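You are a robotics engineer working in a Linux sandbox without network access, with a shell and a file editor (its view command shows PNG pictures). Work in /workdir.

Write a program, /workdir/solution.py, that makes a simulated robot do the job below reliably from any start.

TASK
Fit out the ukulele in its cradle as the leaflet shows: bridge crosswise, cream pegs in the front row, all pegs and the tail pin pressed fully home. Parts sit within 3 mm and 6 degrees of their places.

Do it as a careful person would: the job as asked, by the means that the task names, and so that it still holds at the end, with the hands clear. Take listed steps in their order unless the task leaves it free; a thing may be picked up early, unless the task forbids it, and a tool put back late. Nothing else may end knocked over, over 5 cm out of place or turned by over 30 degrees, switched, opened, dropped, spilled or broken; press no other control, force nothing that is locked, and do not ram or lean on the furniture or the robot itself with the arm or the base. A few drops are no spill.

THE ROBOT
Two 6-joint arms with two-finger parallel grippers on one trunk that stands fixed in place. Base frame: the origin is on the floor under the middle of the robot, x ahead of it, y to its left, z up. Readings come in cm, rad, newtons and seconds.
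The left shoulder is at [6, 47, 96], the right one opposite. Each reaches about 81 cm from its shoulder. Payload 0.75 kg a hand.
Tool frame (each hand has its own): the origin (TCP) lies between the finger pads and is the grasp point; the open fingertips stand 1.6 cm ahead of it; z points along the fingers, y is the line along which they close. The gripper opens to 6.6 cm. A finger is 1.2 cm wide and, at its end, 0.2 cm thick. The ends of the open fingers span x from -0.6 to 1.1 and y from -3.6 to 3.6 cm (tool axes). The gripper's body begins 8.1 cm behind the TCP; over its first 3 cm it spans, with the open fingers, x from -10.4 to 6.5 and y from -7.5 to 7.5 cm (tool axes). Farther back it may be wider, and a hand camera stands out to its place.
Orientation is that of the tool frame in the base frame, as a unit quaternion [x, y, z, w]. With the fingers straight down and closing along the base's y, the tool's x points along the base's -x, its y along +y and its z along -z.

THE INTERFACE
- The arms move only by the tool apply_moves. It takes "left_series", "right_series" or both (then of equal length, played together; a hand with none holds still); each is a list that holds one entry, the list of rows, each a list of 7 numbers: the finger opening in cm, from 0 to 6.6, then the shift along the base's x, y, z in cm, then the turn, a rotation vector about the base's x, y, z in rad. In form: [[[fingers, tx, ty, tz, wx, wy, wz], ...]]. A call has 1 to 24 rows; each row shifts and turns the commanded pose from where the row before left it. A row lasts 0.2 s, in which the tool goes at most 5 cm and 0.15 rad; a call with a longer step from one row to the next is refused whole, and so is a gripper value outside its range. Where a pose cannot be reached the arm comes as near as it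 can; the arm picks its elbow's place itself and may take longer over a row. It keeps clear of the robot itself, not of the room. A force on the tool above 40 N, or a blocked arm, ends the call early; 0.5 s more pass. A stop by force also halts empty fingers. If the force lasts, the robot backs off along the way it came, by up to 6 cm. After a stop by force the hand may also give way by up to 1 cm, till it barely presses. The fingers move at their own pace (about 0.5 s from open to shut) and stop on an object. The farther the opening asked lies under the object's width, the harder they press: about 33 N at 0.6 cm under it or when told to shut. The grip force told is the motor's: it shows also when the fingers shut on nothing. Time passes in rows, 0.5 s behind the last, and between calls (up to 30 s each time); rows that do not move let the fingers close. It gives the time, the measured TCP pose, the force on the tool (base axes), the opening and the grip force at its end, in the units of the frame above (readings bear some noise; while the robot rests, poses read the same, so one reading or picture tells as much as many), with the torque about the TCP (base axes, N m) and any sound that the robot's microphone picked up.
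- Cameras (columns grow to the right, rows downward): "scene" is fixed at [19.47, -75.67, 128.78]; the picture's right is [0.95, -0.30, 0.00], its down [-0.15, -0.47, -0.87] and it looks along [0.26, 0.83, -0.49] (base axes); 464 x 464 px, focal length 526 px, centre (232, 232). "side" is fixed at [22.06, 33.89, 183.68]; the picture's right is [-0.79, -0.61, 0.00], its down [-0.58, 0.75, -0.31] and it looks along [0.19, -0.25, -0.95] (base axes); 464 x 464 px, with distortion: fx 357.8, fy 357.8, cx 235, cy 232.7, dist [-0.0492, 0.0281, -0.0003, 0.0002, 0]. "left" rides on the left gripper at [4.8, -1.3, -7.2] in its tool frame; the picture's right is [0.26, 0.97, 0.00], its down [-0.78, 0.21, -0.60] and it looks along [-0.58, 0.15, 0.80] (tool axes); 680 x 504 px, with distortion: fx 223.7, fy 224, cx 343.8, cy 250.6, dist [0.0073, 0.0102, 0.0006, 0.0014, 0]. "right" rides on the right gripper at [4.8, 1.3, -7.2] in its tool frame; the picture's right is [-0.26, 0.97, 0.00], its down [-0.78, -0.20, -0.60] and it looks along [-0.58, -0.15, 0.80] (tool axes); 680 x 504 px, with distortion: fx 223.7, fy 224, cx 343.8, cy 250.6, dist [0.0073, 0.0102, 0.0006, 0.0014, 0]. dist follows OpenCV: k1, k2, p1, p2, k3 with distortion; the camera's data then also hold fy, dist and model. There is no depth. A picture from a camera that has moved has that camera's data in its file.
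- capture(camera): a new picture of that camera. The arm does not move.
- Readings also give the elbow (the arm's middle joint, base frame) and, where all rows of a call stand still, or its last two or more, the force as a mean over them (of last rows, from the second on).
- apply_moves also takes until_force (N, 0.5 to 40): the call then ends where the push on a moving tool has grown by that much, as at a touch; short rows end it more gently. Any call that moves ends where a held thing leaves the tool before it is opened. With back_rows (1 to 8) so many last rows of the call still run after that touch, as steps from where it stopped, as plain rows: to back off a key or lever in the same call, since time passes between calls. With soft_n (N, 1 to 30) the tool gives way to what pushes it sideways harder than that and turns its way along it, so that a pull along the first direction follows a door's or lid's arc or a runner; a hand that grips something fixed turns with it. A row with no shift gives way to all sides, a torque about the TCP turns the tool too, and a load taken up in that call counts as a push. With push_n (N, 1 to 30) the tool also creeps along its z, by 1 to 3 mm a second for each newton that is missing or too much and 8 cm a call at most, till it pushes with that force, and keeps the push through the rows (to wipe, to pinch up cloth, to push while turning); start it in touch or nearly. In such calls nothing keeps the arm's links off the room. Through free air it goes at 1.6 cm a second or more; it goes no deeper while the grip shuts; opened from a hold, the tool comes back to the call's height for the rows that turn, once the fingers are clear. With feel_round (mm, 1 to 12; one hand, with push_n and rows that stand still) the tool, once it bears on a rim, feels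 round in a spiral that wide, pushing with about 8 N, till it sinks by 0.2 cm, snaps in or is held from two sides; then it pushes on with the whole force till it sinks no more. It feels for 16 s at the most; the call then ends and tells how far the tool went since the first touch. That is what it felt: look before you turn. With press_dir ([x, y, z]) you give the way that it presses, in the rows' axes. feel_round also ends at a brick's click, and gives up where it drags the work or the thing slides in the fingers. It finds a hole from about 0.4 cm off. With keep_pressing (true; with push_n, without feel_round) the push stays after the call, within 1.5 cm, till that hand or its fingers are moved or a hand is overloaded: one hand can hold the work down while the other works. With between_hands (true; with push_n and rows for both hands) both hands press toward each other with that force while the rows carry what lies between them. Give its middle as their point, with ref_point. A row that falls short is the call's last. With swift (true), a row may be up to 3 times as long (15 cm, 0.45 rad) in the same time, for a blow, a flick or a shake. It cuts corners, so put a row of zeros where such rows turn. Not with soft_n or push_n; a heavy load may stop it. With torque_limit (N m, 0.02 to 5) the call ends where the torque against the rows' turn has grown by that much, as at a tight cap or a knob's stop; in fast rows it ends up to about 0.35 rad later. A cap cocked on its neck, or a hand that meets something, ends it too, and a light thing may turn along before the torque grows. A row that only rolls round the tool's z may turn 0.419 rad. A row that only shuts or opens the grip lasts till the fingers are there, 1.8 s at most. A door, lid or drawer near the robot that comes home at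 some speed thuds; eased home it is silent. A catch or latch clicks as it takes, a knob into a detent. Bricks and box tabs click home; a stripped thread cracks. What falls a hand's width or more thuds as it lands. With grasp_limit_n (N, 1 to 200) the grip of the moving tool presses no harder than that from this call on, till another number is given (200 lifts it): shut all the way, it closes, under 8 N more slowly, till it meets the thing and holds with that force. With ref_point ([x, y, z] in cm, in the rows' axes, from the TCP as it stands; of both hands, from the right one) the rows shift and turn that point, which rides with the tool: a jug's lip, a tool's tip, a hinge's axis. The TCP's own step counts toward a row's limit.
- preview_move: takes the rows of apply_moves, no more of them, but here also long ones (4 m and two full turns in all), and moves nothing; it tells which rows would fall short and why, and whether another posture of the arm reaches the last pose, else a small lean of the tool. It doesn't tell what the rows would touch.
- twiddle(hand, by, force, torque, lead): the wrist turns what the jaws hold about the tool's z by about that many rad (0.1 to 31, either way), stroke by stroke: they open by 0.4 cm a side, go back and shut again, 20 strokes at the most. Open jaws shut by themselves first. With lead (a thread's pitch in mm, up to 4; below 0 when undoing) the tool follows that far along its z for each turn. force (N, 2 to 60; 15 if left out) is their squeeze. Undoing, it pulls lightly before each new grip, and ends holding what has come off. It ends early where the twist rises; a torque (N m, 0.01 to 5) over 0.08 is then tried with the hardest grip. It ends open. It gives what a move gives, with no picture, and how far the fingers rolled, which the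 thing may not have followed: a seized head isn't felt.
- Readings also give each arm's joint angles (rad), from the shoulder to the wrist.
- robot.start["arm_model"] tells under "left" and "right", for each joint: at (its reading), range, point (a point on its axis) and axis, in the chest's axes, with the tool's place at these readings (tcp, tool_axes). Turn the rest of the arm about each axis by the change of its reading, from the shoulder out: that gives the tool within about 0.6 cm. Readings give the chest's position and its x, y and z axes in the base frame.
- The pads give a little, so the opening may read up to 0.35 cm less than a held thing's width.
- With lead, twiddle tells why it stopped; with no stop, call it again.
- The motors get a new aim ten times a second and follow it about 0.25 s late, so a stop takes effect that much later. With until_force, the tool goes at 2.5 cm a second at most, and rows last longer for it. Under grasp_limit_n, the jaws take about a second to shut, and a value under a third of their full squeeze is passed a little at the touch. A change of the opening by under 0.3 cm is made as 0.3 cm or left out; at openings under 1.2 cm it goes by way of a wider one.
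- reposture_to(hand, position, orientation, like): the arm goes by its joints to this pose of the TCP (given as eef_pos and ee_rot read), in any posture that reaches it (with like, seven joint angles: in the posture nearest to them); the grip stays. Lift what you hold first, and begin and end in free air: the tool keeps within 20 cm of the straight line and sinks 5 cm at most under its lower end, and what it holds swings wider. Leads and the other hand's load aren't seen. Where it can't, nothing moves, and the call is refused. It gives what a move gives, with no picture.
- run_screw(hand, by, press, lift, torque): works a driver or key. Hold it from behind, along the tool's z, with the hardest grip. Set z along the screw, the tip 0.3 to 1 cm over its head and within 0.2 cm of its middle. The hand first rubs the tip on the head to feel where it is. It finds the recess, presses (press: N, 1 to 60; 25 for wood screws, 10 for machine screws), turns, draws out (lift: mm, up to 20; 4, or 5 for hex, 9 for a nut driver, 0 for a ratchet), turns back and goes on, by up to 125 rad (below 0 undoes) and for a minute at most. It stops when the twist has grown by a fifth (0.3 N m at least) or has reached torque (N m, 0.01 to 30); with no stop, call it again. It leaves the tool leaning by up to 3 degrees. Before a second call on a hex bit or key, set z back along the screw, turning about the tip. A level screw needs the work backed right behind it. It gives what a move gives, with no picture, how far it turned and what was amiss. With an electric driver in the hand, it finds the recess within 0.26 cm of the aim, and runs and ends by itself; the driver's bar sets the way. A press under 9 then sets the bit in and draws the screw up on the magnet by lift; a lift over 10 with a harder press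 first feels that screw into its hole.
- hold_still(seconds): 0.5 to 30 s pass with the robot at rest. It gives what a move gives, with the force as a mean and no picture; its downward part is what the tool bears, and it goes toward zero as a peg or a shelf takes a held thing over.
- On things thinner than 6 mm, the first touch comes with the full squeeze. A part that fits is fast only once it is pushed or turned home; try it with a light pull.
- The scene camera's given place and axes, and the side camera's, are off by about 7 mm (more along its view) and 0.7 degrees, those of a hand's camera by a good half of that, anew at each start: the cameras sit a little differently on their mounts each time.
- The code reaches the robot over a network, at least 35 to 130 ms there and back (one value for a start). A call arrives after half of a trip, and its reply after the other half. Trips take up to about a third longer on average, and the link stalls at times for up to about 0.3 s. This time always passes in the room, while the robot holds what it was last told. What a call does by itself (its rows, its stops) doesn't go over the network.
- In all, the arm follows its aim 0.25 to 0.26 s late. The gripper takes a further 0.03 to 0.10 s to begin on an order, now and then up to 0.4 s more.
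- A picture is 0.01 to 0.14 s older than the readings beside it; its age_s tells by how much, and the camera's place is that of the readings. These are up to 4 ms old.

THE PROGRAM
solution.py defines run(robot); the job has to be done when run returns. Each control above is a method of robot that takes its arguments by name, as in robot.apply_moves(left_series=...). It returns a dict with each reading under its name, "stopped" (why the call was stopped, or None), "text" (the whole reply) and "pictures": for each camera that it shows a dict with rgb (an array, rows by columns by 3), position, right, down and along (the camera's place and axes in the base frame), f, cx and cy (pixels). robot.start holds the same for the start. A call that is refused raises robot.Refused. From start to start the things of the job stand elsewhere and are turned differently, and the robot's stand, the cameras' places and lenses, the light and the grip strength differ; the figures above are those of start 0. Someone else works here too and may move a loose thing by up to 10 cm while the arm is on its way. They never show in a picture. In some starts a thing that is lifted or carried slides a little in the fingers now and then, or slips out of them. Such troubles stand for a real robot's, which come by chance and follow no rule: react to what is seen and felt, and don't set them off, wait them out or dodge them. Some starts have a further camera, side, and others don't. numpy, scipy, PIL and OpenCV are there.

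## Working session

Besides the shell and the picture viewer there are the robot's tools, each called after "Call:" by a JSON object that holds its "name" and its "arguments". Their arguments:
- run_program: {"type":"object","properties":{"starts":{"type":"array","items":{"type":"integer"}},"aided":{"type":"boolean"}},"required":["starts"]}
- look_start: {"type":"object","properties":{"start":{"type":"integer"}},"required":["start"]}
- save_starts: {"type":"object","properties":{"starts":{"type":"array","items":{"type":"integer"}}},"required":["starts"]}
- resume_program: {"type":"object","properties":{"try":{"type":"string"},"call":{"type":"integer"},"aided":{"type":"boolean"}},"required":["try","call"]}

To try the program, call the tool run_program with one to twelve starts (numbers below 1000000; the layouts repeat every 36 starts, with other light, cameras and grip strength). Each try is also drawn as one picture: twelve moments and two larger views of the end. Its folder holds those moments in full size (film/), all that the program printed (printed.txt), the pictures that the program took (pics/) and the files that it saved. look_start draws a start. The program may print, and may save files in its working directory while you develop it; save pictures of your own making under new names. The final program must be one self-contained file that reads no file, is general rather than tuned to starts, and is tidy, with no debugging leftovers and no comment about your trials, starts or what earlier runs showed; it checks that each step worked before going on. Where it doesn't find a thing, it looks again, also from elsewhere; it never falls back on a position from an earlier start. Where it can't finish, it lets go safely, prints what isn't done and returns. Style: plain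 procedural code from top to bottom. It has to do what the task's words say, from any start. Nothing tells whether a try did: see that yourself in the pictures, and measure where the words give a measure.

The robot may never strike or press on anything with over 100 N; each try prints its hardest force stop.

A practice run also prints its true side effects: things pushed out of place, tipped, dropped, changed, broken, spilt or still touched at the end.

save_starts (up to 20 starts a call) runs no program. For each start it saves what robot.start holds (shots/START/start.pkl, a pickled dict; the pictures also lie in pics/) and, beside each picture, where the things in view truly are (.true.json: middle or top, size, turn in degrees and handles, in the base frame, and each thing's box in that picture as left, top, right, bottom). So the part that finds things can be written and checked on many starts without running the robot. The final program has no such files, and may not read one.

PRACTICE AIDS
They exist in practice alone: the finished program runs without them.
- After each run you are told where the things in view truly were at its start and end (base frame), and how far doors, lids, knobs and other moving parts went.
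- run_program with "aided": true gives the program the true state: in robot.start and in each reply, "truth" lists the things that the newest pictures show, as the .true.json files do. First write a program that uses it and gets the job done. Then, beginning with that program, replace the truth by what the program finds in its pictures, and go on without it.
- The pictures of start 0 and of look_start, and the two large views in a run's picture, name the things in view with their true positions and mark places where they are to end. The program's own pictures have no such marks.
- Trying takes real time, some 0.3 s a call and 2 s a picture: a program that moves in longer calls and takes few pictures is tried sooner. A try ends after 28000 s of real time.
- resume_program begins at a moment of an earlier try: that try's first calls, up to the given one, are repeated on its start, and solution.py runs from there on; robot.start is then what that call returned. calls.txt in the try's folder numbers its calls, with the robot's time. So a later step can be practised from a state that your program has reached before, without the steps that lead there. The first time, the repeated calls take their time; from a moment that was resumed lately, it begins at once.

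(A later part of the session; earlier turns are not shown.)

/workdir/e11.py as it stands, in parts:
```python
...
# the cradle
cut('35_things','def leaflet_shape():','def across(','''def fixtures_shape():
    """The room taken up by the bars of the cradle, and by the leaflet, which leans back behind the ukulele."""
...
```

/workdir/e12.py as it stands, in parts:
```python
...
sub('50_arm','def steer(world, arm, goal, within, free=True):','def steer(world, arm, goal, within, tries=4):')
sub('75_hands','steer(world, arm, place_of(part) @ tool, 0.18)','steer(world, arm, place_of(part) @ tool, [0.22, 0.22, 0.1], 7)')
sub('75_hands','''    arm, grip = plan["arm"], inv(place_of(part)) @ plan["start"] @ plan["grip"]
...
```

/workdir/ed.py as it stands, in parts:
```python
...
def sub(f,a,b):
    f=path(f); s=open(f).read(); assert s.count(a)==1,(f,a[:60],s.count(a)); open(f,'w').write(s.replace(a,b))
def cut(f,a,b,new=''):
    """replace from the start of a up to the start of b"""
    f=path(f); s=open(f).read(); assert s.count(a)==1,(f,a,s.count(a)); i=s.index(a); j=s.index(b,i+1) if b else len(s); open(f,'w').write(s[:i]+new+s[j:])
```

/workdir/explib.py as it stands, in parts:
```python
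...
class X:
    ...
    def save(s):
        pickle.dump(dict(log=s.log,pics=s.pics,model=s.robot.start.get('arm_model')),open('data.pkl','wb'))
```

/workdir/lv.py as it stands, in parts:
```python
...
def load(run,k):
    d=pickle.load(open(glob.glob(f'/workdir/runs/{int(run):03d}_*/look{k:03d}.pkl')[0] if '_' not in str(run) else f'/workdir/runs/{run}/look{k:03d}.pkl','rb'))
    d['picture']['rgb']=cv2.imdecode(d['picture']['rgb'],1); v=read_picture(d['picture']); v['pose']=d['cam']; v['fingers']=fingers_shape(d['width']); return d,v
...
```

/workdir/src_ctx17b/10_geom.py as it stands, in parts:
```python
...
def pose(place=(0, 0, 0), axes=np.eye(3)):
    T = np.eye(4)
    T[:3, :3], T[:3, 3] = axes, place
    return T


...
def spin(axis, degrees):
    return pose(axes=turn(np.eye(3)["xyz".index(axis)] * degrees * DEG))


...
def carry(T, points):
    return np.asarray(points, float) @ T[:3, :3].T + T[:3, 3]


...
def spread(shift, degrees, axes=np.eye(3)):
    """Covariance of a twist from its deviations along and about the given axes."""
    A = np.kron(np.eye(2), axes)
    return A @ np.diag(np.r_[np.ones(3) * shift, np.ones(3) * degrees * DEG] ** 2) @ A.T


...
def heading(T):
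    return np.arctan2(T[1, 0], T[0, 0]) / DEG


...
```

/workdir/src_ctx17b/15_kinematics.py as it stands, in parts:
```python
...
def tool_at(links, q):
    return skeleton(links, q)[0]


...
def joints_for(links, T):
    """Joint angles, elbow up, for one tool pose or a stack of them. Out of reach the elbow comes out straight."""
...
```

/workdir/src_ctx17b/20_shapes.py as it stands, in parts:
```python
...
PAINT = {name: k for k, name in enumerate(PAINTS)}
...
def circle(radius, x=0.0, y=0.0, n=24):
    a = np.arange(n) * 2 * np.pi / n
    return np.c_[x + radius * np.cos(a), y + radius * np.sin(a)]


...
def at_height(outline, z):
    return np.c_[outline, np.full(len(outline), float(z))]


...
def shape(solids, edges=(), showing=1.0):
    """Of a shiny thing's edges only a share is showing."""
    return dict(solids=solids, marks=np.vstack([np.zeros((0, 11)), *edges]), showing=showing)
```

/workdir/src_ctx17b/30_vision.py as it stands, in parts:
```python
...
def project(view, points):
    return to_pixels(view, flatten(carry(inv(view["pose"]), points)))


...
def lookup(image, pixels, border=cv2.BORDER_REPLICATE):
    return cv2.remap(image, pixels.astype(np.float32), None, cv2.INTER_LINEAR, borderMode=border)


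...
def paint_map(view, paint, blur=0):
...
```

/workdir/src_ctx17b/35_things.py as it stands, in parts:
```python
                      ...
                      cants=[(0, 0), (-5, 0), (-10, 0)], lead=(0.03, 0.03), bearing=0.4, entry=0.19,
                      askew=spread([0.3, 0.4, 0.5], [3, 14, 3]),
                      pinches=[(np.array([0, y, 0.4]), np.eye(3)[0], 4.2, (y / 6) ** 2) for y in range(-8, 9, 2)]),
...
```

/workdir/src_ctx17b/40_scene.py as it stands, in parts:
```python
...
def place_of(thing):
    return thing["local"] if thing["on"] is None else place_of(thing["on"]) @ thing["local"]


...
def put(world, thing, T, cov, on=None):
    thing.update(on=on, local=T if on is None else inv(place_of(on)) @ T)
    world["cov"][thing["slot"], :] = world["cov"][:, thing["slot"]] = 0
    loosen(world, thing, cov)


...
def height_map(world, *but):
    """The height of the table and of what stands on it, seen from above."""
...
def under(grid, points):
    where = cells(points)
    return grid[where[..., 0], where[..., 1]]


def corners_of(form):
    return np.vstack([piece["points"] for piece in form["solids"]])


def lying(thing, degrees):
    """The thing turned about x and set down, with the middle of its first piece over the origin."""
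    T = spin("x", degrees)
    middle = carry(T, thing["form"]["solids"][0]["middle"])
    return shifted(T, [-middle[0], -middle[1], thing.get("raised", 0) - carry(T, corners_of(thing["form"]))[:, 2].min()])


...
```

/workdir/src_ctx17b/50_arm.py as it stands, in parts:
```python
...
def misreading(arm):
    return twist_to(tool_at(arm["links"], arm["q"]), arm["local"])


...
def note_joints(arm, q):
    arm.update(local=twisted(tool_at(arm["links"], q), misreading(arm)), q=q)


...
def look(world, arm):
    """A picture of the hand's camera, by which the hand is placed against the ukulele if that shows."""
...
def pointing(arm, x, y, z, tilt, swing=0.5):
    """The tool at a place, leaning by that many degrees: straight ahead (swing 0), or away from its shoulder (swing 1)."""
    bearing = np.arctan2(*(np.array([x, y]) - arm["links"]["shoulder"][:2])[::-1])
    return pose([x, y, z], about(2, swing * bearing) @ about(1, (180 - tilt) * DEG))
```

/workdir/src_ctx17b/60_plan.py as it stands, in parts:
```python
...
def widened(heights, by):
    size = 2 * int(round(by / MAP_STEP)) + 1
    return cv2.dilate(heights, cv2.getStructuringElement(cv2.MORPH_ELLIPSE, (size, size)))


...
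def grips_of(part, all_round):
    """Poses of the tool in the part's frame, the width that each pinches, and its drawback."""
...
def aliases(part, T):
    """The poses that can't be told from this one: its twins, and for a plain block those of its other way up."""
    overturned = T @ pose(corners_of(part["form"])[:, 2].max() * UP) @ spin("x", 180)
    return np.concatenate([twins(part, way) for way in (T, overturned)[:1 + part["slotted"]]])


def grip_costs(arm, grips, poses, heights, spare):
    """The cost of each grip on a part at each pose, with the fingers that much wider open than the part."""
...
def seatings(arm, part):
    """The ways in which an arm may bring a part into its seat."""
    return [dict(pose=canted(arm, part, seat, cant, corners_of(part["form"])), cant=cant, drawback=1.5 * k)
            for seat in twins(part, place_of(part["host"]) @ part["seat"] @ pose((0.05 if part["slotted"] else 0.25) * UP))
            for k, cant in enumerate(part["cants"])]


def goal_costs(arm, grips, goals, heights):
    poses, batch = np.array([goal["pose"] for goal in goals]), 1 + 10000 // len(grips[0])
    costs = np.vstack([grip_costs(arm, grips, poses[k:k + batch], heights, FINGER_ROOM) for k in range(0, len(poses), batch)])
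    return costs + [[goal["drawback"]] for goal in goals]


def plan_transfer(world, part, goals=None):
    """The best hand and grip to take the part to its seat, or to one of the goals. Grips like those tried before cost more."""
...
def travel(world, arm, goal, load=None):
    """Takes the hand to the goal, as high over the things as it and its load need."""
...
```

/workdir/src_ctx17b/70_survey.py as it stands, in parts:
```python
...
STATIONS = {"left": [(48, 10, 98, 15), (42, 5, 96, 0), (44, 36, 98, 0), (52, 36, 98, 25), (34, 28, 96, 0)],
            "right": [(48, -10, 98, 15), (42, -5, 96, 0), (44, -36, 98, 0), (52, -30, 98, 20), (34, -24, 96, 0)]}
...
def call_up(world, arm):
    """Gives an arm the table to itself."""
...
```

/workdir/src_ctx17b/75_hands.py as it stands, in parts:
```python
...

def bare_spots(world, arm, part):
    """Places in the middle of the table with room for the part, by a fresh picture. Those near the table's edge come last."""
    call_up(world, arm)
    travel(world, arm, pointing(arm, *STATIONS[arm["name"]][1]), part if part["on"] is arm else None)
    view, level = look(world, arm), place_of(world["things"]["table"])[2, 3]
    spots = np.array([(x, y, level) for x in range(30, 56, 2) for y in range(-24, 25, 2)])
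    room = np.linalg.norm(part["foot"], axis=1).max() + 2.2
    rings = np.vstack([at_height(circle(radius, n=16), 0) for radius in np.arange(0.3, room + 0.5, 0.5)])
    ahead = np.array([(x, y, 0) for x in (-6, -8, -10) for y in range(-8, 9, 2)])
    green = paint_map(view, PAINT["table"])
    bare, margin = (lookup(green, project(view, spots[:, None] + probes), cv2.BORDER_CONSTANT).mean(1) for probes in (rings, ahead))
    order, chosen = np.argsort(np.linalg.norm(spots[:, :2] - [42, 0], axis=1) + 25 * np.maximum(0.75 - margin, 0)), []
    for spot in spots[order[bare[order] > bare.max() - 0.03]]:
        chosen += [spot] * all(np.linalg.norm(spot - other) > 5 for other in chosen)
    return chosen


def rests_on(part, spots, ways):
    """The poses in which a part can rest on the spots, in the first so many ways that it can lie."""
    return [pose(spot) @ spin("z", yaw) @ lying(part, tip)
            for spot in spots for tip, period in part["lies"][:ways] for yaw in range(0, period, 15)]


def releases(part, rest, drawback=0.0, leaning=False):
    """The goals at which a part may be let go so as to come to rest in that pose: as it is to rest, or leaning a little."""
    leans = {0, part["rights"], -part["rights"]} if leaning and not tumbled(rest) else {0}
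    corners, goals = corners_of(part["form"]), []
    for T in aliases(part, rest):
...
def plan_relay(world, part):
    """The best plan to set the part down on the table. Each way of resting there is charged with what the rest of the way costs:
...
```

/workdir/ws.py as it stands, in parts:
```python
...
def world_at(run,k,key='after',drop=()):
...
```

```bash
cd /workdir && cat t70.py; ls runs/045_start288 | head -8; sed -n 1,60p runs/045_start288/log.txt | cut -c1-200
```

```text
from ws import *
import eng
w,v,D=world_at('036_start203',63); t=w['things']['fretboard']; U=place_of(w['things']['ukulele'])
for a in w['arms']:
    if a is not v['arm']: put(w,a,tool_at(a['links'],a['q']),spread(0.3,1))
note_joints(v['arm'],D['q']); v['arm']['local']=D['after']['left']
print(misreading(v['arm']))
eng.call_up=lambda *a:0; eng.travel=lambda *a:0; eng.look=lambda *a:v
n=w['things']['nut']
print([s[:2].tolist() for s in bare_spots(w,v['arm'],n)])
for name,T in (('askew',D['after']['fretboard']),('seated',U@t['seat'])):
    put(w,t,T,spread(0.05,0.3),w['things']['table']); p=plan_relay(w,n); print(name,p['cost'],p['arm']['name'],p['goal'][:3,3])
    put(w,n,pose([40,0,74]),spread(0.05,0.3),w['things']['table']); print([round(plan_transfer(w,n,None,pose([40,0,74])@spin('z',y))['cost'],1) for y in range(0,180,45)]); put(w,n,D['after']['nut'],spread(0.05,0.3),w['things']['table'])
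calls.txt
film
film.png
log.txt
look000.pkl
look001.pkl
look002.pkl
look003.pkl
5 survey 15
6 see_standing True [57.41, 50.54, 73.98] uku 0.62/38 sou 0.95/365 sou 0.95/365
7 see_standing True [57.41, 50.53, 73.98] uku 0.38/10 sou 0.83/347 sou 0.83/347
8 see_held -14.69 +23.88 h -0.95 -0.86 r -0.4 +0.3 -66.2 F [1, -1, -8] w 1.71 [0.43, -0.01, 2.67] uku 0.62/10 uku 0.61/10 sou 0.83/350
8 pick soundboard True left cost 0.1 w 1.8 tilt 13.27 False
9 see_held -0.21 -0.68 h +5.64 +5.94 r -0.4 +1.7 +0.6 F [-23, 12, -1] w 1.71 [0.44, -0.01, 2.67] uku 0.94/572 sou 0.90/355
10 see_held +0.26 +0.01 h +1.70 +2.19 r +0.7 +2.7 -0.5 F [6, -3, 4] w 1.71 [0.44, -0.01, 2.68] uku 0.96/727 sou 0.88/341
11 see_held -0.15 +0.18 h +0.70 +1.09 r +1.1 +1.9 +0.2 F [27, -13, -4] w 1.71 [0.43, -0.01, 2.68] uku 0.96/843 sou 0.93/370
11 line_up 2 -0.15 +0.18 h +0.70 +1.09 r +1.1 +1.9 +0.2
11 sink 0.35 -0.28 +0.14 h +0.29 +0.71 r +0.9 +2.2 +0.1 [-11, 6, 2]
11 sink 0.2 -0.42 +0.11 h -0.13 +0.37 r +1.0 +2.7 -0.2 [-17, 8, 2]
11 sink 0.2 -0.37 +0.09 h -0.20 +0.29 r +1.0 +2.6 -0.2 [-6, 3, 4]
11 sink 0.2 -0.37 +0.09 h -0.20 +0.29 r +1.0 +2.6 -0.2 [-10, 5, 6]
11 sink 0.1 -0.19 +0.09 h -0.21 +0.18 r +0.8 +2.0 +0.3 [0, 0, 4]
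11 sink 0.2 -0.19 +0.09 h -0.26 +0.13 r +0.8 +2.1 +0.3 [-17, 8, 4]
11 sink 0.2 -0.09 +0.05 h -0.30 +0.07 r +0.9 +2.0 +0.1 [-4, 2, 3]
11 sink 0.1 -0.06 -0.01 h -0.44 -0.09 r +0.7 +1.9 +0.2 [-3, 2, 4]
11 sink 0.2 -0.09 +0.01 h -0.53 -0.17 r +0.7 +2.0 +0.2 [-8, 4, 6]
11 sink 0.2 +0.02 +0.02 h -0.66 -0.37 r +0.7 +1.5 +0.3 [2, -1, 6]
12 see_held +0.05 -0.04 h -0.74 -0.48 r +0.3 +1.4 +0.0 F [2, -1, 6] w 1.71 [0.43, -0.03, 2.69] uku 0.96/980 sou 0.86/223
12 push_in 0 +0.05 -0.04 h -0.74 -0.48 r +0.3 +1.4 +0.0
12 enter ----- soundboard True 13
13 inspect soundboard True proud 0.07 +0.02 -0.01 h -0.58 -0.53 r +0.2 +0.1 -0.6 uku 0.93/869 sou 0.88/312
13 fit_part ===== soundboard True 37 calls; now 54 t 106.9 cpu 22.44 wall 135.74
15 see_standing True [46.89, 6.16, 74.7] uku 0.83/168 fre 0.91/791 fre 0.91/791
16 see_standing True [46.89, 6.16, 74.7] uku 0.87/97 fre 0.89/873 fre 0.89/873
17 see_held -13.89 -5.50 h -1.36 -1.25 r -12.1 +14.1 -1.0 F [2, -2, -8] w 4.1 [-3.57, 0.02, 3.03] uku 0.82/108 fre 0.90/912
17 pick fretboard True left cost 10.71 w 4.2 tilt 15.0 True
18 see_held -25.82 +7.82 h -1.86 -1.05 r +0.2 -4.3 +120.0 F [3, -4, 6] w 4.1 [-3.67, 0.02, 2.8] uku 0.35/21 uku 0.35/32 fre 0.89/964
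19 see_held -25.59 +7.82 h -3.28 -1.09 r +0.6 -11.7 +119.3 F [9, -7, 16] w 4.1 [-3.87, 0.01, 2.12] uku 0.39/37 fre 0.38/416 fre 0.92/1080
19 sink 0.25 -25.57 +7.65 h -3.00 -2.95 r -1.0 -0.4 +119.9 [-10, 6, 19]
19 sink 0.4 -25.57 +7.65 h -3.01 -2.96 r -1.0 -0.4 +119.9 [-5, 1, 23]
19 sink 0.55 -25.57 +7.65 h -3.01 -2.96 r -1.0 -0.4 +119.9 [2, -3, 27]
20 set_down True [46.0, 23.97, 74.38] [46.36, 23.69, 76.31] 11.28 uku 0.71/132 fre 0.91/1165 fre 0.91/1165
21 see_standing True [46.36, 23.69, 76.31] uku 0.31/75 fre 0.92/437 fre 0.92/437
22 see_standing True [46.36, 23.68, 76.3] uku 0.36/74 fre 0.88/402 fre 0.88/402
23 see_held -25.64 +7.64 h -0.51 +1.44 r -7.2 -11.7 +118.3 F [6, -10, -10] w 4.1 [-6.15, 0.12, 6.38] uku 0.65/113 uku 0.04/104 fre 0.91/288
23 pick fretboard True left cost 8.97 w 4.2 tilt 34.43 False
24 see_held -3.44 -1.95 h +1.18 +1.84 r +9.0 -6.1 +1.2 F [4, -2, 5] w 4.1 [-6.11, 0.13, 6.42] uku 0.97/323 fre 0.81/267
25 see_held -0.22 +0.10 h +2.05 +2.12 r +5.9 -7.7 +0.0 F [-28, 12, 2] w 4.1 [-6.14, 0.11, 6.38] uku 0.83/322 fre 0.85/283
26 see_held +0.11 +0.17 h +0.43 +0.50 r +6.4 -7.3 -0.3 F [-26, 13, 3] w 4.1 [-6.14, 0.11, 6.39] uku 0.81/336 fre 0.69/256 fre 0.73/254
26 line_up 2 +0.11 +0.17 h +0.43 +0.50 r +6.4 -7.3 -0.3
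26 sink 0.21 +0.18 +0.07 h +0.27 +0.34 r +6.5 -7.3 -0.2 [5, -2, 3]
26 sink 0.2 +0.23 -0.03 h +0.17 +0.17 r +5.9 -7.0 +0.5 [-17, 9, 3]
26 sink 0.2 -0.04 -0.12 h -0.05 +0.04 r +5.9 -6.5 +0.1 [-24, 12, 3]
26 sink 0.2 -0.02 -0.12 h -0.13 -0.02 r +6.0 -6.5 -0.1 [3, -2, 3]
26 sink 0.2 +0.03 -0.10 h -0.20 -0.08 r +6.3 -6.8 -0.3 [8, -4, 3]
26 sink 0.2 -0.03 -0.15 h -0.26 -0.18 r +5.8 -6.5 +0.0 [-25, 11, 3]
26 sink 0.2 -0.01 -0.15 h -0.35 -0.27 r +5.8 -6.4 -0.0 [-26, 11, 4]
26 sink 0.2 -0.02 -0.15 h -0.36 -0.29 r +5.7 -6.4 +0.0 [7, -4, 4]
26 sink 0.35 -0.02 -0.15 h -0.36 -0.31 r +5.6 -6.5 -0.1 [-11, 4, 4]
26 sink 0.4 -0.01 -0.11 h -0.42 -0.38 r +5.6 -6.5 -0.1 [-8, 2, 6]
27 see_held -0.04 -0.07 h -0.46 -0.35 r +4.9 -6.7 -0.3 F [-8, 2, 6] w 4.1 [-6.19, 0.1, 6.31] uku 0.79/305 fre 0.71/257 fre 0.69/257
27 sink 0.25 +0.03 -0.13 h -0.37 -0.25 r +4.9 -6.8 -0.2 [-12, 3, 6]
27 sink 0.4 +0.03 -0.13 h -0.38 -0.26 r +4.9 -6.8 -0.2 [-11, 3, 7]
27 sink 0.55 +0.03 -0.14 h -0.38 -0.16 r +4.6 -7.1 -0.2 [20, -10, 9]
27 push_in 3 +0.03 -0.14 h -0.38 -0.16 r +4.6 -7.1 -0.2
27 enter ----- fretboard True 16
28 inspect fretboard True proud 0.18 -0.01 +0.01 h -0.83 -0.72 r -0.3 -0.4 -0.1 uku 0.88/232 fre 0.81/435
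28 fit_part ===== fretboard True 64 calls; now 118 t 215.1 cpu 33.46 wall 271.48
```

```bash
cd /workdir && cat ws.py; ls eng.py; cat > t101.py <<'E'
from ws import *
import eng
w,v,D=world_at('045_start288',14); t=w['things']['fretboard']; U=place_of(w['things']['ukulele'])
for a in w['arms']:
    if a is not v['arm']: put(w,a,tool_at(a['links'],a['q']),spread(0.3,1))
note_joints(v['arm'],D['q']); v['arm']['local']=D['after'][v['arm']['name']]
print(misreading(v['arm']), place_of(t).round(2), heading(place_of(t)), heading(U))
p=plan_transfer(w,t); print(p['cost'],p['arm']['name'],p['grip'].round(2))
heights=height_map(w,t); grips=grips_of(t,False)
for arm in w['arms']:
    picks=grip_costs(arm,grips,aliases(t,place_of(t)),heights,1.0).min(0); places=goal_costs(arm,grips,seatings(arm,t),heights).min(0)
    tot=picks+places+grips[2]
    for k in np.argsort(tot)[:6]:
        tool=place_of(t)@grips[0][k]
        print(arm['name'],'y',round(grips[0][k][1,3],1),'tilt',round(np.degrees(np.arcsin(-tool[2,0]))),'pick',picks[k].round(1),'place',places[k].round(1),'draw',grips[2][k].round(1), joints_for(arm['links'],tool).round(2), tool[:3,2].round(2))
E
python3 t101.py
```

```text
"""rebuilds a world from a saved look"""
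from lv import *
class R: pass
def world_at(run,k,key='after',drop=()):
    D,v=load(run,k); r=R(); r.start=pickle.load(open('/workdir/shots/0/start.pkl','rb')); w=set_up(r); A=D[key]
    arm=w['things'][D['hand']]; table=w['things']['table']; table['local']=D['after']['table']; w['cov'][table['slot'],table['slot']]=spread([0,0,0.05],0)
    arm['mount']=inv(D['after'][D['hand']])@D['cam']; arm['width']=D['width']
    put(w,arm,D['after'][D['hand']],spread(0.15,0.4) if np.abs(D['after'].get('ukulele',np.eye(4))-D['before'].get('ukulele',np.eye(4))).max()>0 else spread(0.4,1.2))
    for n,T in A.items():
        t=w['things'][n]
        if 'form' in t and n not in drop: put(w,t,T,spread(0.05,0.3),table)
    arm['placed']=True; v.update(arm=arm); return w,v,D
def explain(w,v,name):
    t=w['things'][name]; t['local']=None; H=height_map(w,t); table=w['things']['table']; slant=t.get('slant',np.array([0.02,0.2,0.2])); rough=0.4+np.ptp(corners_of(t['form']))/40
    for T in guesses(w,v,t,H,ground_in(v,in_the_way(w,v,t))):
        cam=sway(w,table,T[:3,3])-sway(w,v['arm'],T[:3,3]); cov=spread([rough,rough,slant[0]],[*slant[1:],10],about(2,heading(T)*DEG))+cam@w['cov']@cam.T
        f=fit(v,t['form'],T,cov,in_the_way(w,v,t),tries=1); print('  guess',T[:3,3].round(1),round(heading(T)),round(lean(T)),'->',f['pose'][:3,3].round(1),round(heading(f['pose'])),'%.2f/%d worth %.2f'%(f['share'],f['count'],worth(t,f)))
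if __name__=='__main__':
    for k in sys.argv[3:]:
        w,v,D=world_at(sys.argv[1],int(k)); print(k); explain(w,v,sys.argv[2])
eng.py
[-0.027 -0.33  -0.155 -0.022 -0.02   0.031] [[ 0.96  0.03  0.29 46.9 ]
 [-0.03  1.    0.    6.16]
 [-0.29 -0.01  0.96 74.71]
 [ 0.    0.    0.    1.  ]] -1.8503408639779637 0.1432439891523434
14.954314412113078 right [[ 0.   -1.    0.    0.  ]
 [-0.77  0.    0.64 -8.77]
 [-0.64  0.   -0.77  1.84]
 [ 0.    0.    0.    1.  ]]
left y 8.4 tilt 25 pick 18.6 place 10.4 draw 1.8 [ 0.47  0.92  1.2   0.59  1.15 -1.34] [-0.28 -0.43 -0.86]
left y 8.2 tilt 20 pick 2.3 place 77.3 draw 1.8 [ 0.5   0.94  1.14  0.49  1.21 -1.26] [-0.29 -0.35 -0.89]
left y 8.8 tilt 39 pick 102.8 place 5.0 draw 1.8 [ 0.39  0.9   1.36  0.9   1.07 -1.63] [-0.24 -0.65 -0.72]
left y 8.6 tilt 34 pick 102.6 place 5.3 draw 1.8 [ 0.42  0.9   1.31  0.79  1.09 -1.53] [-0.26 -0.58 -0.78]
left y 8.9 tilt 43 pick 103.3 place 5.5 draw 1.8 [ 0.37  0.91  1.4   1.01  1.07 -1.73] [-0.23 -0.71 -0.67]
left y 8.5 tilt 29 pick 102.4 place 6.6 draw 1.8 [ 0.44  0.91  1.26  0.69  1.12 -1.43] [-0.27 -0.5  -0.82]
right y -8.8 tilt 37 pick 2.8 place 10.4 draw 1.8 [ 0.61  1.05  1.03  0.86  1.01 -1.28] [-0.21  0.64 -0.74]
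right y -8.9 tilt 42 pick 3.2 place 10.1 draw 1.8 [ 0.59  1.03  1.11  0.99  0.97 -1.41] [-0.19  0.7  -0.68]
right y -8.6 tilt 33 pick 2.8 place 12.9 draw 1.8 [ 0.63  1.07  0.93  0.74  1.08 -1.16] [-0.22  0.57 -0.79]
right y -6.9 tilt 42 pick 4.3 place 18.2 draw 1.0 [ 0.62  1.08  1.01  0.97  0.97 -1.34] [-0.19  0.7  -0.68]
right y -9.0 tilt 46 pick 36.6 place 11.4 draw 1.8 [ 0.58  1.02  1.17  1.13  0.94 -1.54] [-0.17  0.76 -0.62]
right y -7.0 tilt 46 pick 40.2 place 18.5 draw 1.0 [ 0.61  1.06  1.09  1.11  0.94 -1.48] [-0.17  0.76 -0.62]
```

```bash
cd /workdir && cat eng.py | head -5; cat lv.py | head -30; cat ed.py; cp -r src src_ctx18a
```

```text
import sys,glob,time; sys.path.insert(0,'/workdir')
for _f in sorted(glob.glob('/workdir/src/[0-7]*.py')): exec(compile(open(_f).read(),_f,'exec'))
from dv import *
np.set_printoptions(precision=3,suppress=True,linewidth=170)
def vw(p):
"""lv.py RUN looks... [r=radius px] [c=thing to centre on] [raw] [full]"""
from eng import *
def load(run,k):
    d=pickle.load(open(glob.glob(f'/workdir/runs/{int(run):03d}_*/look{k:03d}.pkl')[0] if '_' not in str(run) else f'/workdir/runs/{run}/look{k:03d}.pkl','rb'))
    d['picture']['rgb']=cv2.imdecode(d['picture']['rgb'],1); v=read_picture(d['picture']); v['pose']=d['cam']; v['fingers']=fingers_shape(d['width']); return d,v
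def kind(n): return n if n in KINDS else n[:-2]
def placed(d,key='after'): return [(KINDS[kind(n)]['form'],T) for n,T in d[key].items() if kind(n) in KINDS]
if __name__=='__main__':
    o=dict(a.split('=') for a in sys.argv[2:] if '=' in a); ims=[]; ks=[int(a) for a in sys.argv[2:] if a.isdigit()]
    for k in ks:
        d,v=load(sys.argv[1],k); A=d['after'][d['hand']]; r=int(o.get('r',45)); sc=1 if 'full' in sys.argv else max(2,int(240/r))
        im=draw(v,[] if 'raw' in sys.argv else placed(d)+[(v['fingers'],A)],sc=sc,gamma=float(o.get('g',0.8)))
        P={**d['before'],**d['after']}[o['c'].replace('_',' ')][:3,3] if 'c' in o else carry(A,[0.6,0,3])
        ims.append(im[::-1,::-1] if 'full' in sys.argv else cropat(v,im,P,r,sc,int(o.get('s',380))))
    mont(ims,int(o.get('n',3 if 'full' in sys.argv else 5)),'/workdir/v/a.png',0.85 if 'full' in sys.argv else 1,ks)
import os
def path(f):
    return '/workdir/'+f if os.path.exists('/workdir/'+f) else '/workdir/src/'+f+'.py'
def sub(f,a,b):
    f=path(f); s=open(f).read(); assert s.count(a)==1,(f,a[:60],s.count(a)); open(f,'w').write(s.replace(a,b))
def cut(f,a,b,new=''):
    """replace from the start of a up to the start of b"""
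    f=path(f); s=open(f).read(); assert s.count(a)==1,(f,a,s.count(a)); i=s.index(a); j=s.index(b,i+1) if b else len(s); open(f,'w').write(s[:i]+new+s[j:])
```

```bash
cd /workdir && python3 - <<'E'
from ed import *
sub('75_hands','''    room = np.linalg.norm(part["foot"], axis=1).max() + 2.2
    rings = np.vstack([at_height(circle(radius, n=16), 0) for radius in np.arange(0.3, room + 0.5, 0.5)])
''','''    room = part.get("room", np.linalg.norm(part["foot"], axis=1).max() + 2.2)
    rings = np.vstack([at_height(circle(share) * room, 0) for share in np.linspace(0.1, 1.05, 10)])
''')
sub('75_hands','''    return [pose(spot) @ spin("z", yaw) @ lying(part, tip)
            for spot in spots for tip, period in part["lies"][:ways] for yaw in range(0, period, 15)]''',
'''    return [pose(spot) @ spin("z", yaw) @ lying(part, tip)
            for spot in spots for tip, period in part["lies"][:ways] for yaw in ([0] if "room" in part else range(0, period, 15))]''')
sub('35_things','''#   alike    ''','''#   room             how much of the table a long part needs along x and y, as it is only ever set down lengthwise
#   alike    ''')
sub('35_things','''                      askew=spread([0.3, 0.4, 0.5], [3, 14, 3]),''','''                      askew=spread([0.3, 0.4, 0.5], [3, 14, 3]), room=(4.8, 14),''')
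E
cat > t102.py <<'E'
from ws import *
import eng
eng.call_up=lambda *a:0; eng.travel=lambda *a:0
def gaps(w,t,T):
    H=height_map(w,t); lvl=place_of(w['things']['table'])[2,3]
    pts=carry(T,np.array([(x,y,0) for x in np.linspace(-2.1,2.1,12) for y in np.linspace(-10.2,10.2,60)]))
    for g in (0,0.4,0.8,1.2,1.6,2,3):
        if under(widened(H,g),pts).max()>lvl+0.3: return g
    return 9
for run in sys.argv[1:]:
    w,v,D=world_at(run,1); 
    # take the things from a later look
    D2,_=load(run,5)
    for n,T in D2['after'].items():
        t=w['things'][n]
        if 'form' in t: put(w,t,T,spread(0.05,0.3),w['things']['table'])
    t=w['things']['fretboard']
    for a in w['arms']:
        if a is not v['arm']: put(w,a,tool_at(a['links'],a['q']),spread(0.3,1))
    note_joints(v['arm'],D['q']); v['arm']['local']=D['after'][v['arm']['name']]
    eng.look=lambda *a:v
    sp=bare_spots(w,v['arm'],t); p=plan_relay(w,t); rest=[g['rest'] for g in p['relay'] if np.allclose(g['pose'],p['goal'])][0]
    print(run,'fret',place_of(t)[:2,3].round(0),'spots',[(s[:2].astype(int).tolist(),gaps(w,t,pose(s))) for s in sp],'-> cost %.1f direct %.1f'%(p['cost'],plan_transfer(w,t)['cost']),p['arm']['name'],rest[:2,3],gaps(w,t,rest))
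E
python3 t102.py 045_start288 044_start288 037_start216 $(ls runs | grep '^052_') $(ls runs | grep '^046_')
```

```text
045_start288 fret [47.  6.] spots [([54, 0], 0.8)] -> cost 117.3 direct 14.9 right [54.   -0.03] 0.8
044_start288 fret [47.  6.] spots [([54, 0], 0.8)] -> cost 117.2 direct 14.8 right [54.   -0.03] 0.8
037_start216 fret [47.  6.] spots [([54, 0], 0.8), ([54, 6], 0)] -> cost 119.3 direct 15.4 right [54.   -0.03] 0.8
052_start310 fret [39. -4.] spots [([44, 10], 0.4), ([46, 20], 0)] -> cost 1.8 direct 0.1 left [44.    9.97] 0.4
052_start311 fret [43.  6.] spots [([50, 6], 2), ([48, 22], 0), ([50, 14], 0)] -> cost 10.5 direct 7.8 left [50.    5.97] 2
052_start312 fret [38. -9.] spots [([46, 20], 0)] -> cost 129.2 direct 0.1 left [46.   19.97] 0
052_start313 fret [35. -1.] spots [([42, 6], 0), ([46, 22], 0)] -> cost 2.9 direct 3.0 left [42.    5.97] 0
052_start314 fret [ 35. -12.] spots [([42, 4], 0), ([42, 10], 0), ([46, 22], 0.4)] -> cost 0.7 direct 0.2 right [42.    3.97] 0
052_start315 fret [43.  2.] spots [([40, 16], 3), ([40, 22], 0)] -> cost 5.4 direct 6.6 left [40.   15.97] 3
052_start316 fret [ 41. -12.] spots [([44, 10], 0.4), ([46, 22], 0.4)] -> cost 4.1 direct 0.5 right [44.    9.97] 0.4
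052_start317 fret [ 39. -10.] spots [([44, 6], 0), ([44, 12], 0), ([44, 18], 0)] -> cost 1.0 direct 0.4 right [44.    5.97] 0
052_start318 fret [36. -9.] spots [([42, 6], 0), ([46, 20], 0)] -> cost 1.0 direct 0.1 right [42.    5.97] 0
052_start319 fret [35. -2.] spots [([42, -18], 2), ([44, 22], 0.4)] -> cost 0.0 direct 0.0 right [ 42.   -18.03] 2
052_start320 fret [45.  7.] spots [([52, 4], 1.6)] -> cost 15.8 direct 8.2 left [52.    3.97] 1.6
052_start321 fret [43. -1.] spots [([52, 4], 0.8), ([50, 10], 0.4)] -> cost 12.8 direct 7.6 left [52.    3.97] 0.8
046_start298 fret [39. -9.] spots [([44, 6], 0.4), ([44, 12], 0), ([46, 20], 0), ([36, 8], 3)] -> cost 0.2 direct 0.1 right [36.    7.97] 3
046_start299 fret [ 38. -10.] spots [([42, 10], 0), ([48, 24], 0)] -> cost 1.8 direct 0.1 left [42.    9.97] 0
046_start300 fret [34. -9.] spots [([44, 6], 0), ([42, 12], 0), ([46, 22], 0)] -> cost 2.7 direct 1.2 left [44.    5.97] 0
046_start301 fret [47.  2.] spots [([40, 0], 9), ([46, 22], 2), ([40, 6], 9), ([40, 14], 0)] -> cost 6.8 direct 6.9 left [46.   21.97] 2
046_start302 fret [40. -9.] spots [([46, 20], 0)] -> cost 130.2 direct 0.1 left [46.   19.97] 0
046_start303 fret [ 38. -13.] spots [([42, 18], 0), ([42, 24], 0)] -> cost 113.0 direct 0.3 left [42.   17.97] 0
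046_start304 fret [43.  6.] spots [([54, 0], 0.8), ([52, 6], 0)] -> cost 19.1 direct 7.0 left [52.    5.97] 0
046_start305 fret [38. -4.] spots [([44, 10], 0), ([48, 24], 0)] -> cost 2.3 direct 0.1 left [44.    9.97] 0
046_start306 fret [ 39. -13.] spots [([44, 2], 0), ([44, 8], 0), ([46, 24], 0)] -> cost 0.3 direct 0.2 right [44.    1.97] 0
046_start307 fret [39. -9.] spots [([42, 6], 0.4), ([44, 12], 0), ([46, 24], 0)] -> cost 0.5 direct 0.1 left [42.    5.97] 0.4
046_start308 fret [40. -9.] spots [([46, 20], 0)] -> cost 131.3 direct 0.2 left [46.   19.97] 0
046_start309 fret [ 42. -13.] spots [([48, 24], 0)] -> cost 134.5 direct 0.1 left [48.   23.97] 0
```

```bash
cd /workdir && rm -f v/a.png && cat > t103.py <<'E'
from ws import *
ims=[]
for run in sys.argv[1:]:
    w,v,D=world_at(run,1); D2,_=load(run,5)
    for n,T in D2['after'].items():
        t=w['things'][n]
        if 'form' in t: put(w,t,T,spread(0.05,0.3),w['things']['table'])
    xs,ys=np.arange(70,22,-0.15),np.arange(55,-55,-0.15)
    P=np.stack(np.meshgrid(xs,ys,indexing='ij'),-1); P=np.dstack([P,np.full(P.shape[:2],74.)])
    px=project(v,P.reshape(-1,3)).reshape(*P.shape[:2],2).astype(np.float32)
    im=cv2.remap(np.ascontiguousarray(v['rgb']).astype(np.uint8) if v['rgb'].max()>2 else (v['rgb']*255).astype(np.uint8),px[...,0],px[...,1],1)
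    H=height_map(w); m=(under(H,P)>74.4).astype(np.uint8)
    cs,_=cv2.findContours(m,cv2.RETR_LIST,cv2.CHAIN_APPROX_NONE); cv2.drawContours(im,cs,-1,(255,0,255),1)
    for x in range(30,70,10): cv2.putText(im,str(x),(0,int((70-x)/0.15)),0,0.4,(255,255,0))
    for y in range(-50,51,10): cv2.putText(im,str(y),(int((55-y)/0.15),315),0,0.4,(255,255,0))
    cv2.putText(im,run,(200,15),0,0.5,(255,255,0)); ims.append(im)
from PIL import Image
Image.fromarray(np.vstack([np.hstack(ims[i:i+2]) for i in range(0,len(ims),2)])).save('v/a.png')
E
python3 t103.py 045_start288 052_start320 052_start312 052_start313 046_start304 046_start309
```

```text
(no output)
```

View /workdir/v/a.png

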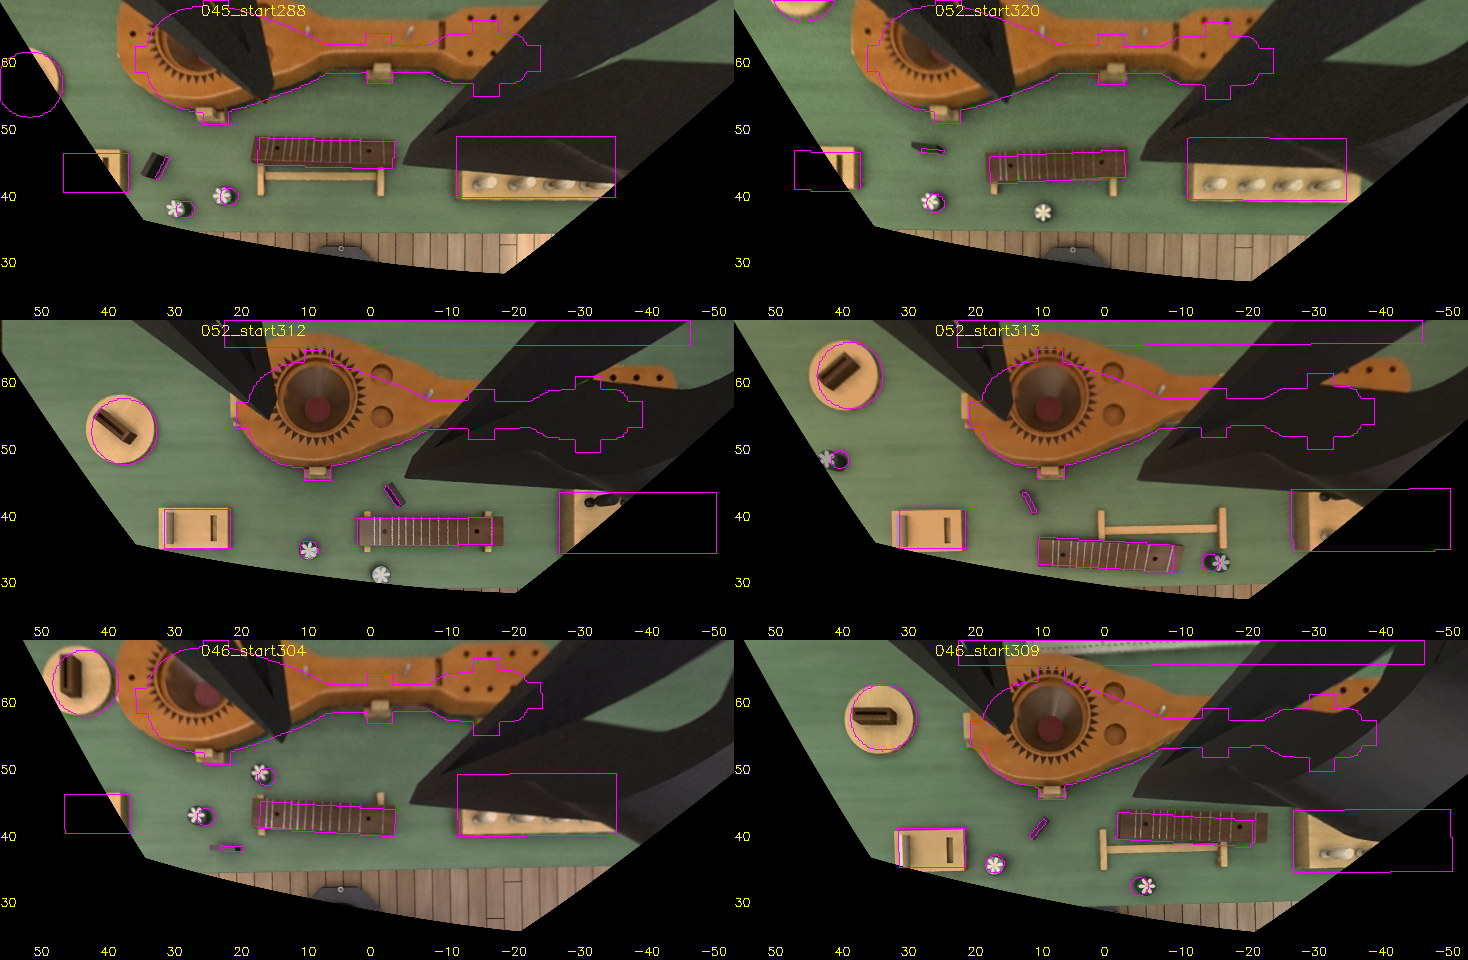

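```bash
cd /workdir && python3 - <<'E'
from ed import *
cut('75_hands','def bare_spots','def rests_on','''def bare_spots(world, arm, part):
    """Places in the middle of the table with room for the part, by a fresh picture. Those near the table's edge come last."""
    call_up(world, arm)
    travel(world, arm, pointing(arm, *STATIONS[arm["name"]][1]), part if part["on"] is arm else None)
    view, level = look(world, arm), place_of(world["things"]["table"])[2, 3]
    spots = np.array([(x, y, level) for x in range(30, 56, 2) for y in range(-24, 25, 2)])
    room = part.get("room", np.linalg.norm(part["foot"], axis=1).max() + 2.2)
    rings = np.vstack([at_height(circle(share) * room, 0) for share in np.linspace(0.1, 1.05, 10)])
    ahead = np.array([(x, y, 0) for x in (-6, -8, -10) for y in range(-8, 9, 2)])
    green = paint_map(view, PAINT["table"])
    bare, margin = (lookup(green, project(view, spots[:, None] + probes), cv2.BORDER_CONSTANT) for probes in (rings, ahead))
    bare = bare.mean(1) if "room" not in part else lying_room(world, part, spots, rings, bare)
    order, chosen = np.argsort(np.linalg.norm(spots[:, :2] - [42, 0], axis=1) + 25 * np.maximum(0.75 - margin.mean(1), 0)), []
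    for spot in spots[order[bare[order] > bare.max() - 0.03]]:
        chosen += [spot] * all(np.linalg.norm(spot - other) > 5 for other in chosen)
    return chosen


def lying_room(world, part, spots, rings, bare):
    heights = height_map(world, part)
    own = widened(height_map(world), 0.6) > widened(heights, 0.6)
    corners = corners_of(part["form"])
    body = np.stack(np.meshgrid(*(np.arange(a, b, 0.5) for a, b in zip(corners.min(0), corners.max(0)))), -1).reshape(-1, 3)
    return np.maximum(bare, under(own, spots[:, None] + rings)).mean(1) - (under(widened(heights, 1.0), spots[:, None] + body).max(1) > heights.min() + 0.3)


''')
E
python3 t102.py 045_start288 044_start288 037_start216 $(ls runs | grep '^052_') $(ls runs | grep '^046_')
```

```text
045_start288 fret [47.  6.] spots [([50, 6], 3)] -> cost 17.8 direct 14.9 left [50.    5.97] 3
044_start288 fret [47.  6.] spots [([50, 6], 3)] -> cost 17.3 direct 14.8 left [50.    5.97] 3
037_start216 fret [47.  6.] spots [([50, 4], 9)] -> cost 13.0 direct 15.4 left [50.    3.97] 9
052_start310 fret [39. -4.] spots [([42, 0], 3), ([42, 6], 3), ([40, -6], 9), ([36, -2], 9)] -> cost 0.1 direct 0.1 right [42.   -0.03] 3
052_start311 fret [43.  6.] spots [([44, 4], 3), ([46, 10], 3), ([48, 16], 1.2), ([40, 0], 1.2), ([50, 6], 2), ([42, 14], 9), ([40, 8], 9), ([40, 20], 2)] -> cost 7.2 direct 7.8 left [44.    3.97] 3
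052_start312 fret [38. -9.] spots [([38, -4], 1.2), ([38, -10], 2)] -> cost 0.1 direct 0.1 right [38.   -4.03] 1.2
052_start313 fret [35. -1.] spots [([42, -2], 1.6), ([38, 4], 1.2), ([36, -2], 3)] -> cost 2.7 direct 3.0 right [42.   -2.03] 1.6
052_start314 fret [ 35. -12.] spots [([42, -2], 1.2), ([34, -10], 2)] -> cost 0.1 direct 0.2 right [42.   -2.03] 1.2
052_start315 fret [43.  2.] spots [([46, 6], 9), ([42, 2], 9), ([44, 12], 0.8), ([40, -6], 2), ([40, 8], 9), ([42, 18], 3)] -> cost 5.4 direct 6.6 left [44.   11.97] 0.8
052_start316 fret [ 41. -12.] spots [([40, -8], 0.8), ([36, -12], 9), ([34, -6], 1.2)] -> cost 0.5 direct 0.5 right [40.   -8.03] 0.8
052_start317 fret [ 39. -10.] spots [([42, 2], 2), ([42, 8], 2), ([38, -4], 9), ([38, -10], 9), ([42, 14], 1.2)] -> cost 0.4 direct 0.4 right [42.    1.97] 2
052_start318 fret [36. -9.] spots [([36, 0], 1.2), ([36, -6], 1.2), ([36, -12], 9)] -> cost 0.1 direct 0.1 right [36.   -0.03] 1.2
052_start319 fret [35. -2.] spots [([40, -12], 2), ([38, -6], 1.2), ([40, -18], 9), ([38, 0], 1.2)] -> cost 0.0 direct 0.0 right [38.   -6.03] 1.2
052_start320 fret [45.  7.] spots [([46, 6], 9), ([42, 2], 9), ([46, 12], 1.6), ([52, 4], 1.6)] -> cost 8.1 direct 8.2 left [46.    5.97] 9
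052_start321 fret [43. -1.] spots [([48, 6], 9), ([52, 2], 1.6), ([40, 0], 9)] -> cost 6.2 direct 7.6 left [48.    5.97] 9
046_start298 fret [39. -9.] spots [([42, 0], 3), ([42, 6], 3), ([40, -6], 9), ([40, -12], 9), ([36, -2], 9), ([36, 4], 9)] -> cost 0.1 direct 0.1 right [36.    3.97] 9
046_start299 fret [ 38. -10.] spots [([38, -2], 2), ([38, -8], 2), ([36, -14], 9)] -> cost 0.1 direct 0.1 right [38.   -2.03] 2
046_start300 fret [34. -9.] spots [([42, 2], 2), ([36, -2], 9), ([38, 6], 3)] -> cost 0.5 direct 1.2 left [36.   -2.03] 9
046_start301 fret [47.  2.] spots [([50, 6], 3), ([48, 20], 1.2)] -> cost 7.1 direct 6.9 left [48.   19.97] 1.2
046_start302 fret [40. -9.] spots [([40, -2], 9), ([40, -8], 9), ([38, 4], 1.2), ([38, -14], 9)] -> cost 0.1 direct 0.1 right [40.   -2.03] 9
046_start303 fret [ 38. -13.] spots [([40, -10], 0.8), ([40, -16], 3), ([42, -22], 1.2)] -> cost 0.3 direct 0.3 right [ 40.   -10.03] 0.8
046_start304 fret [43.  6.] spots [([44, 2], 3), ([44, 8], 2), ([52, 2], 1.6)] -> cost 7.0 direct 7.0 left [44.    1.97] 3
046_start305 fret [38. -4.] spots [([40, 6], 1.6), ([38, 0], 3), ([36, -6], 9)] -> cost 0.1 direct 0.1 left [38.   -0.03] 3
046_start306 fret [ 39. -13.] spots [([42, -4], 3), ([40, -10], 9), ([36, -2], 9), ([36, -14], 9)] -> cost 0.1 direct 0.2 right [42.   -4.03] 3
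046_start307 fret [39. -9.] spots [([42, 0], 0.8), ([42, -6], 3), ([36, -8], 3), ([36, -14], 9)] -> cost 0.1 direct 0.1 right [42.   -6.03] 3
046_start308 fret [40. -9.] spots [([42, -4], 2), ([40, -10], 9), ([36, -4], 3), ([36, -14], 9)] -> cost 0.1 direct 0.2 right [42.   -4.03] 2
046_start309 fret [ 42. -13.] spots [([42, -4], 2), ([42, -10], 9), ([40, -16], 3)] -> cost 0.1 direct 0.1 right [42.   -4.03] 2
```

```bash
cd /workdir && for d in runs/0[2-5]*_start*; do s=${d##*start}; if [ $((s%36)) -eq 0 ] && [ -f $d/log.txt ]; then echo $d; grep -E "pick fretboard|===== fretboard|enter ----- fret" $d/log.txt | cut -c1-110; fi; done; echo; grep -h "pick fretboard" runs/04[0-9]_*/log.txt runs/05*_*/log.txt runs/03[5-9]_*/log.txt | awk '{print $5, int($7)}' | sort | uniq -c | sort -k3n
```

```text
runs/020_start0
runs/022_start36
18 pick fretboard True left cost 11.31 w 4.2 tilt 20.0 True
24 pick fretboard True left cost 7.49 w 4.2 tilt 39.3 False
28 enter ----- fretboard True 19
29 fit_part ===== fretboard True 67 calls; now 128 t 237.7 cpu 49.66 wall 330.46
runs/024_start36
runs/025_start36
runs/026_start36
runs/027_start72
17 pick fretboard True left cost 10.77 w 4.2 tilt 20.0 True
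23 pick fretboard True left cost 7.69 w 4.2 tilt 39.27 False
27 enter ----- fretboard True 19
28 fit_part ===== fretboard True 62 calls; now 111 t 198.2 cpu 26.18 wall 218.42
runs/037_start216
17 pick fretboard True left cost 13.59 w 4.2 tilt 20.0 True
23 pick fretboard True left cost 9.43 w 4.2 tilt 39.35 False
27 enter ----- fretboard True 17
28 fit_part ===== fretboard True 67 calls; now 122 t 215.2 cpu 33.08 wall 259.5
runs/044_start288
17 pick fretboard True left cost 13.15 w 4.2 tilt 20.0 True
23 pick fretboard True left cost 10.87 w 4.2 tilt 34.43 False
27 enter ----- fretboard True 19
28 fit_part ===== fretboard True 68 calls; now 121 t 215.0 cpu 31.25 wall 262.11
runs/045_start288
17 pick fretboard True left cost 10.71 w 4.2 tilt 15.0 True
23 pick fretboard True left cost 8.97 w 4.2 tilt 34.43 False
27 enter ----- fretboard True 16
28 fit_part ===== fretboard True 64 calls; now 118 t 215.1 cpu 33.46 wall 271.48

     72 right 0
      4 right 1
      4 left 2
      5 right 2
      3 left 3
      6 left 4
      3 left 5
      6 left 6
      6 right 6
      1 right 7
     20 left 7
      9 left 8
      2 left 9
      3 left 10
      2 left 13
      1 left 32
      1 left 47
      1 left 48
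      1 left 49
```

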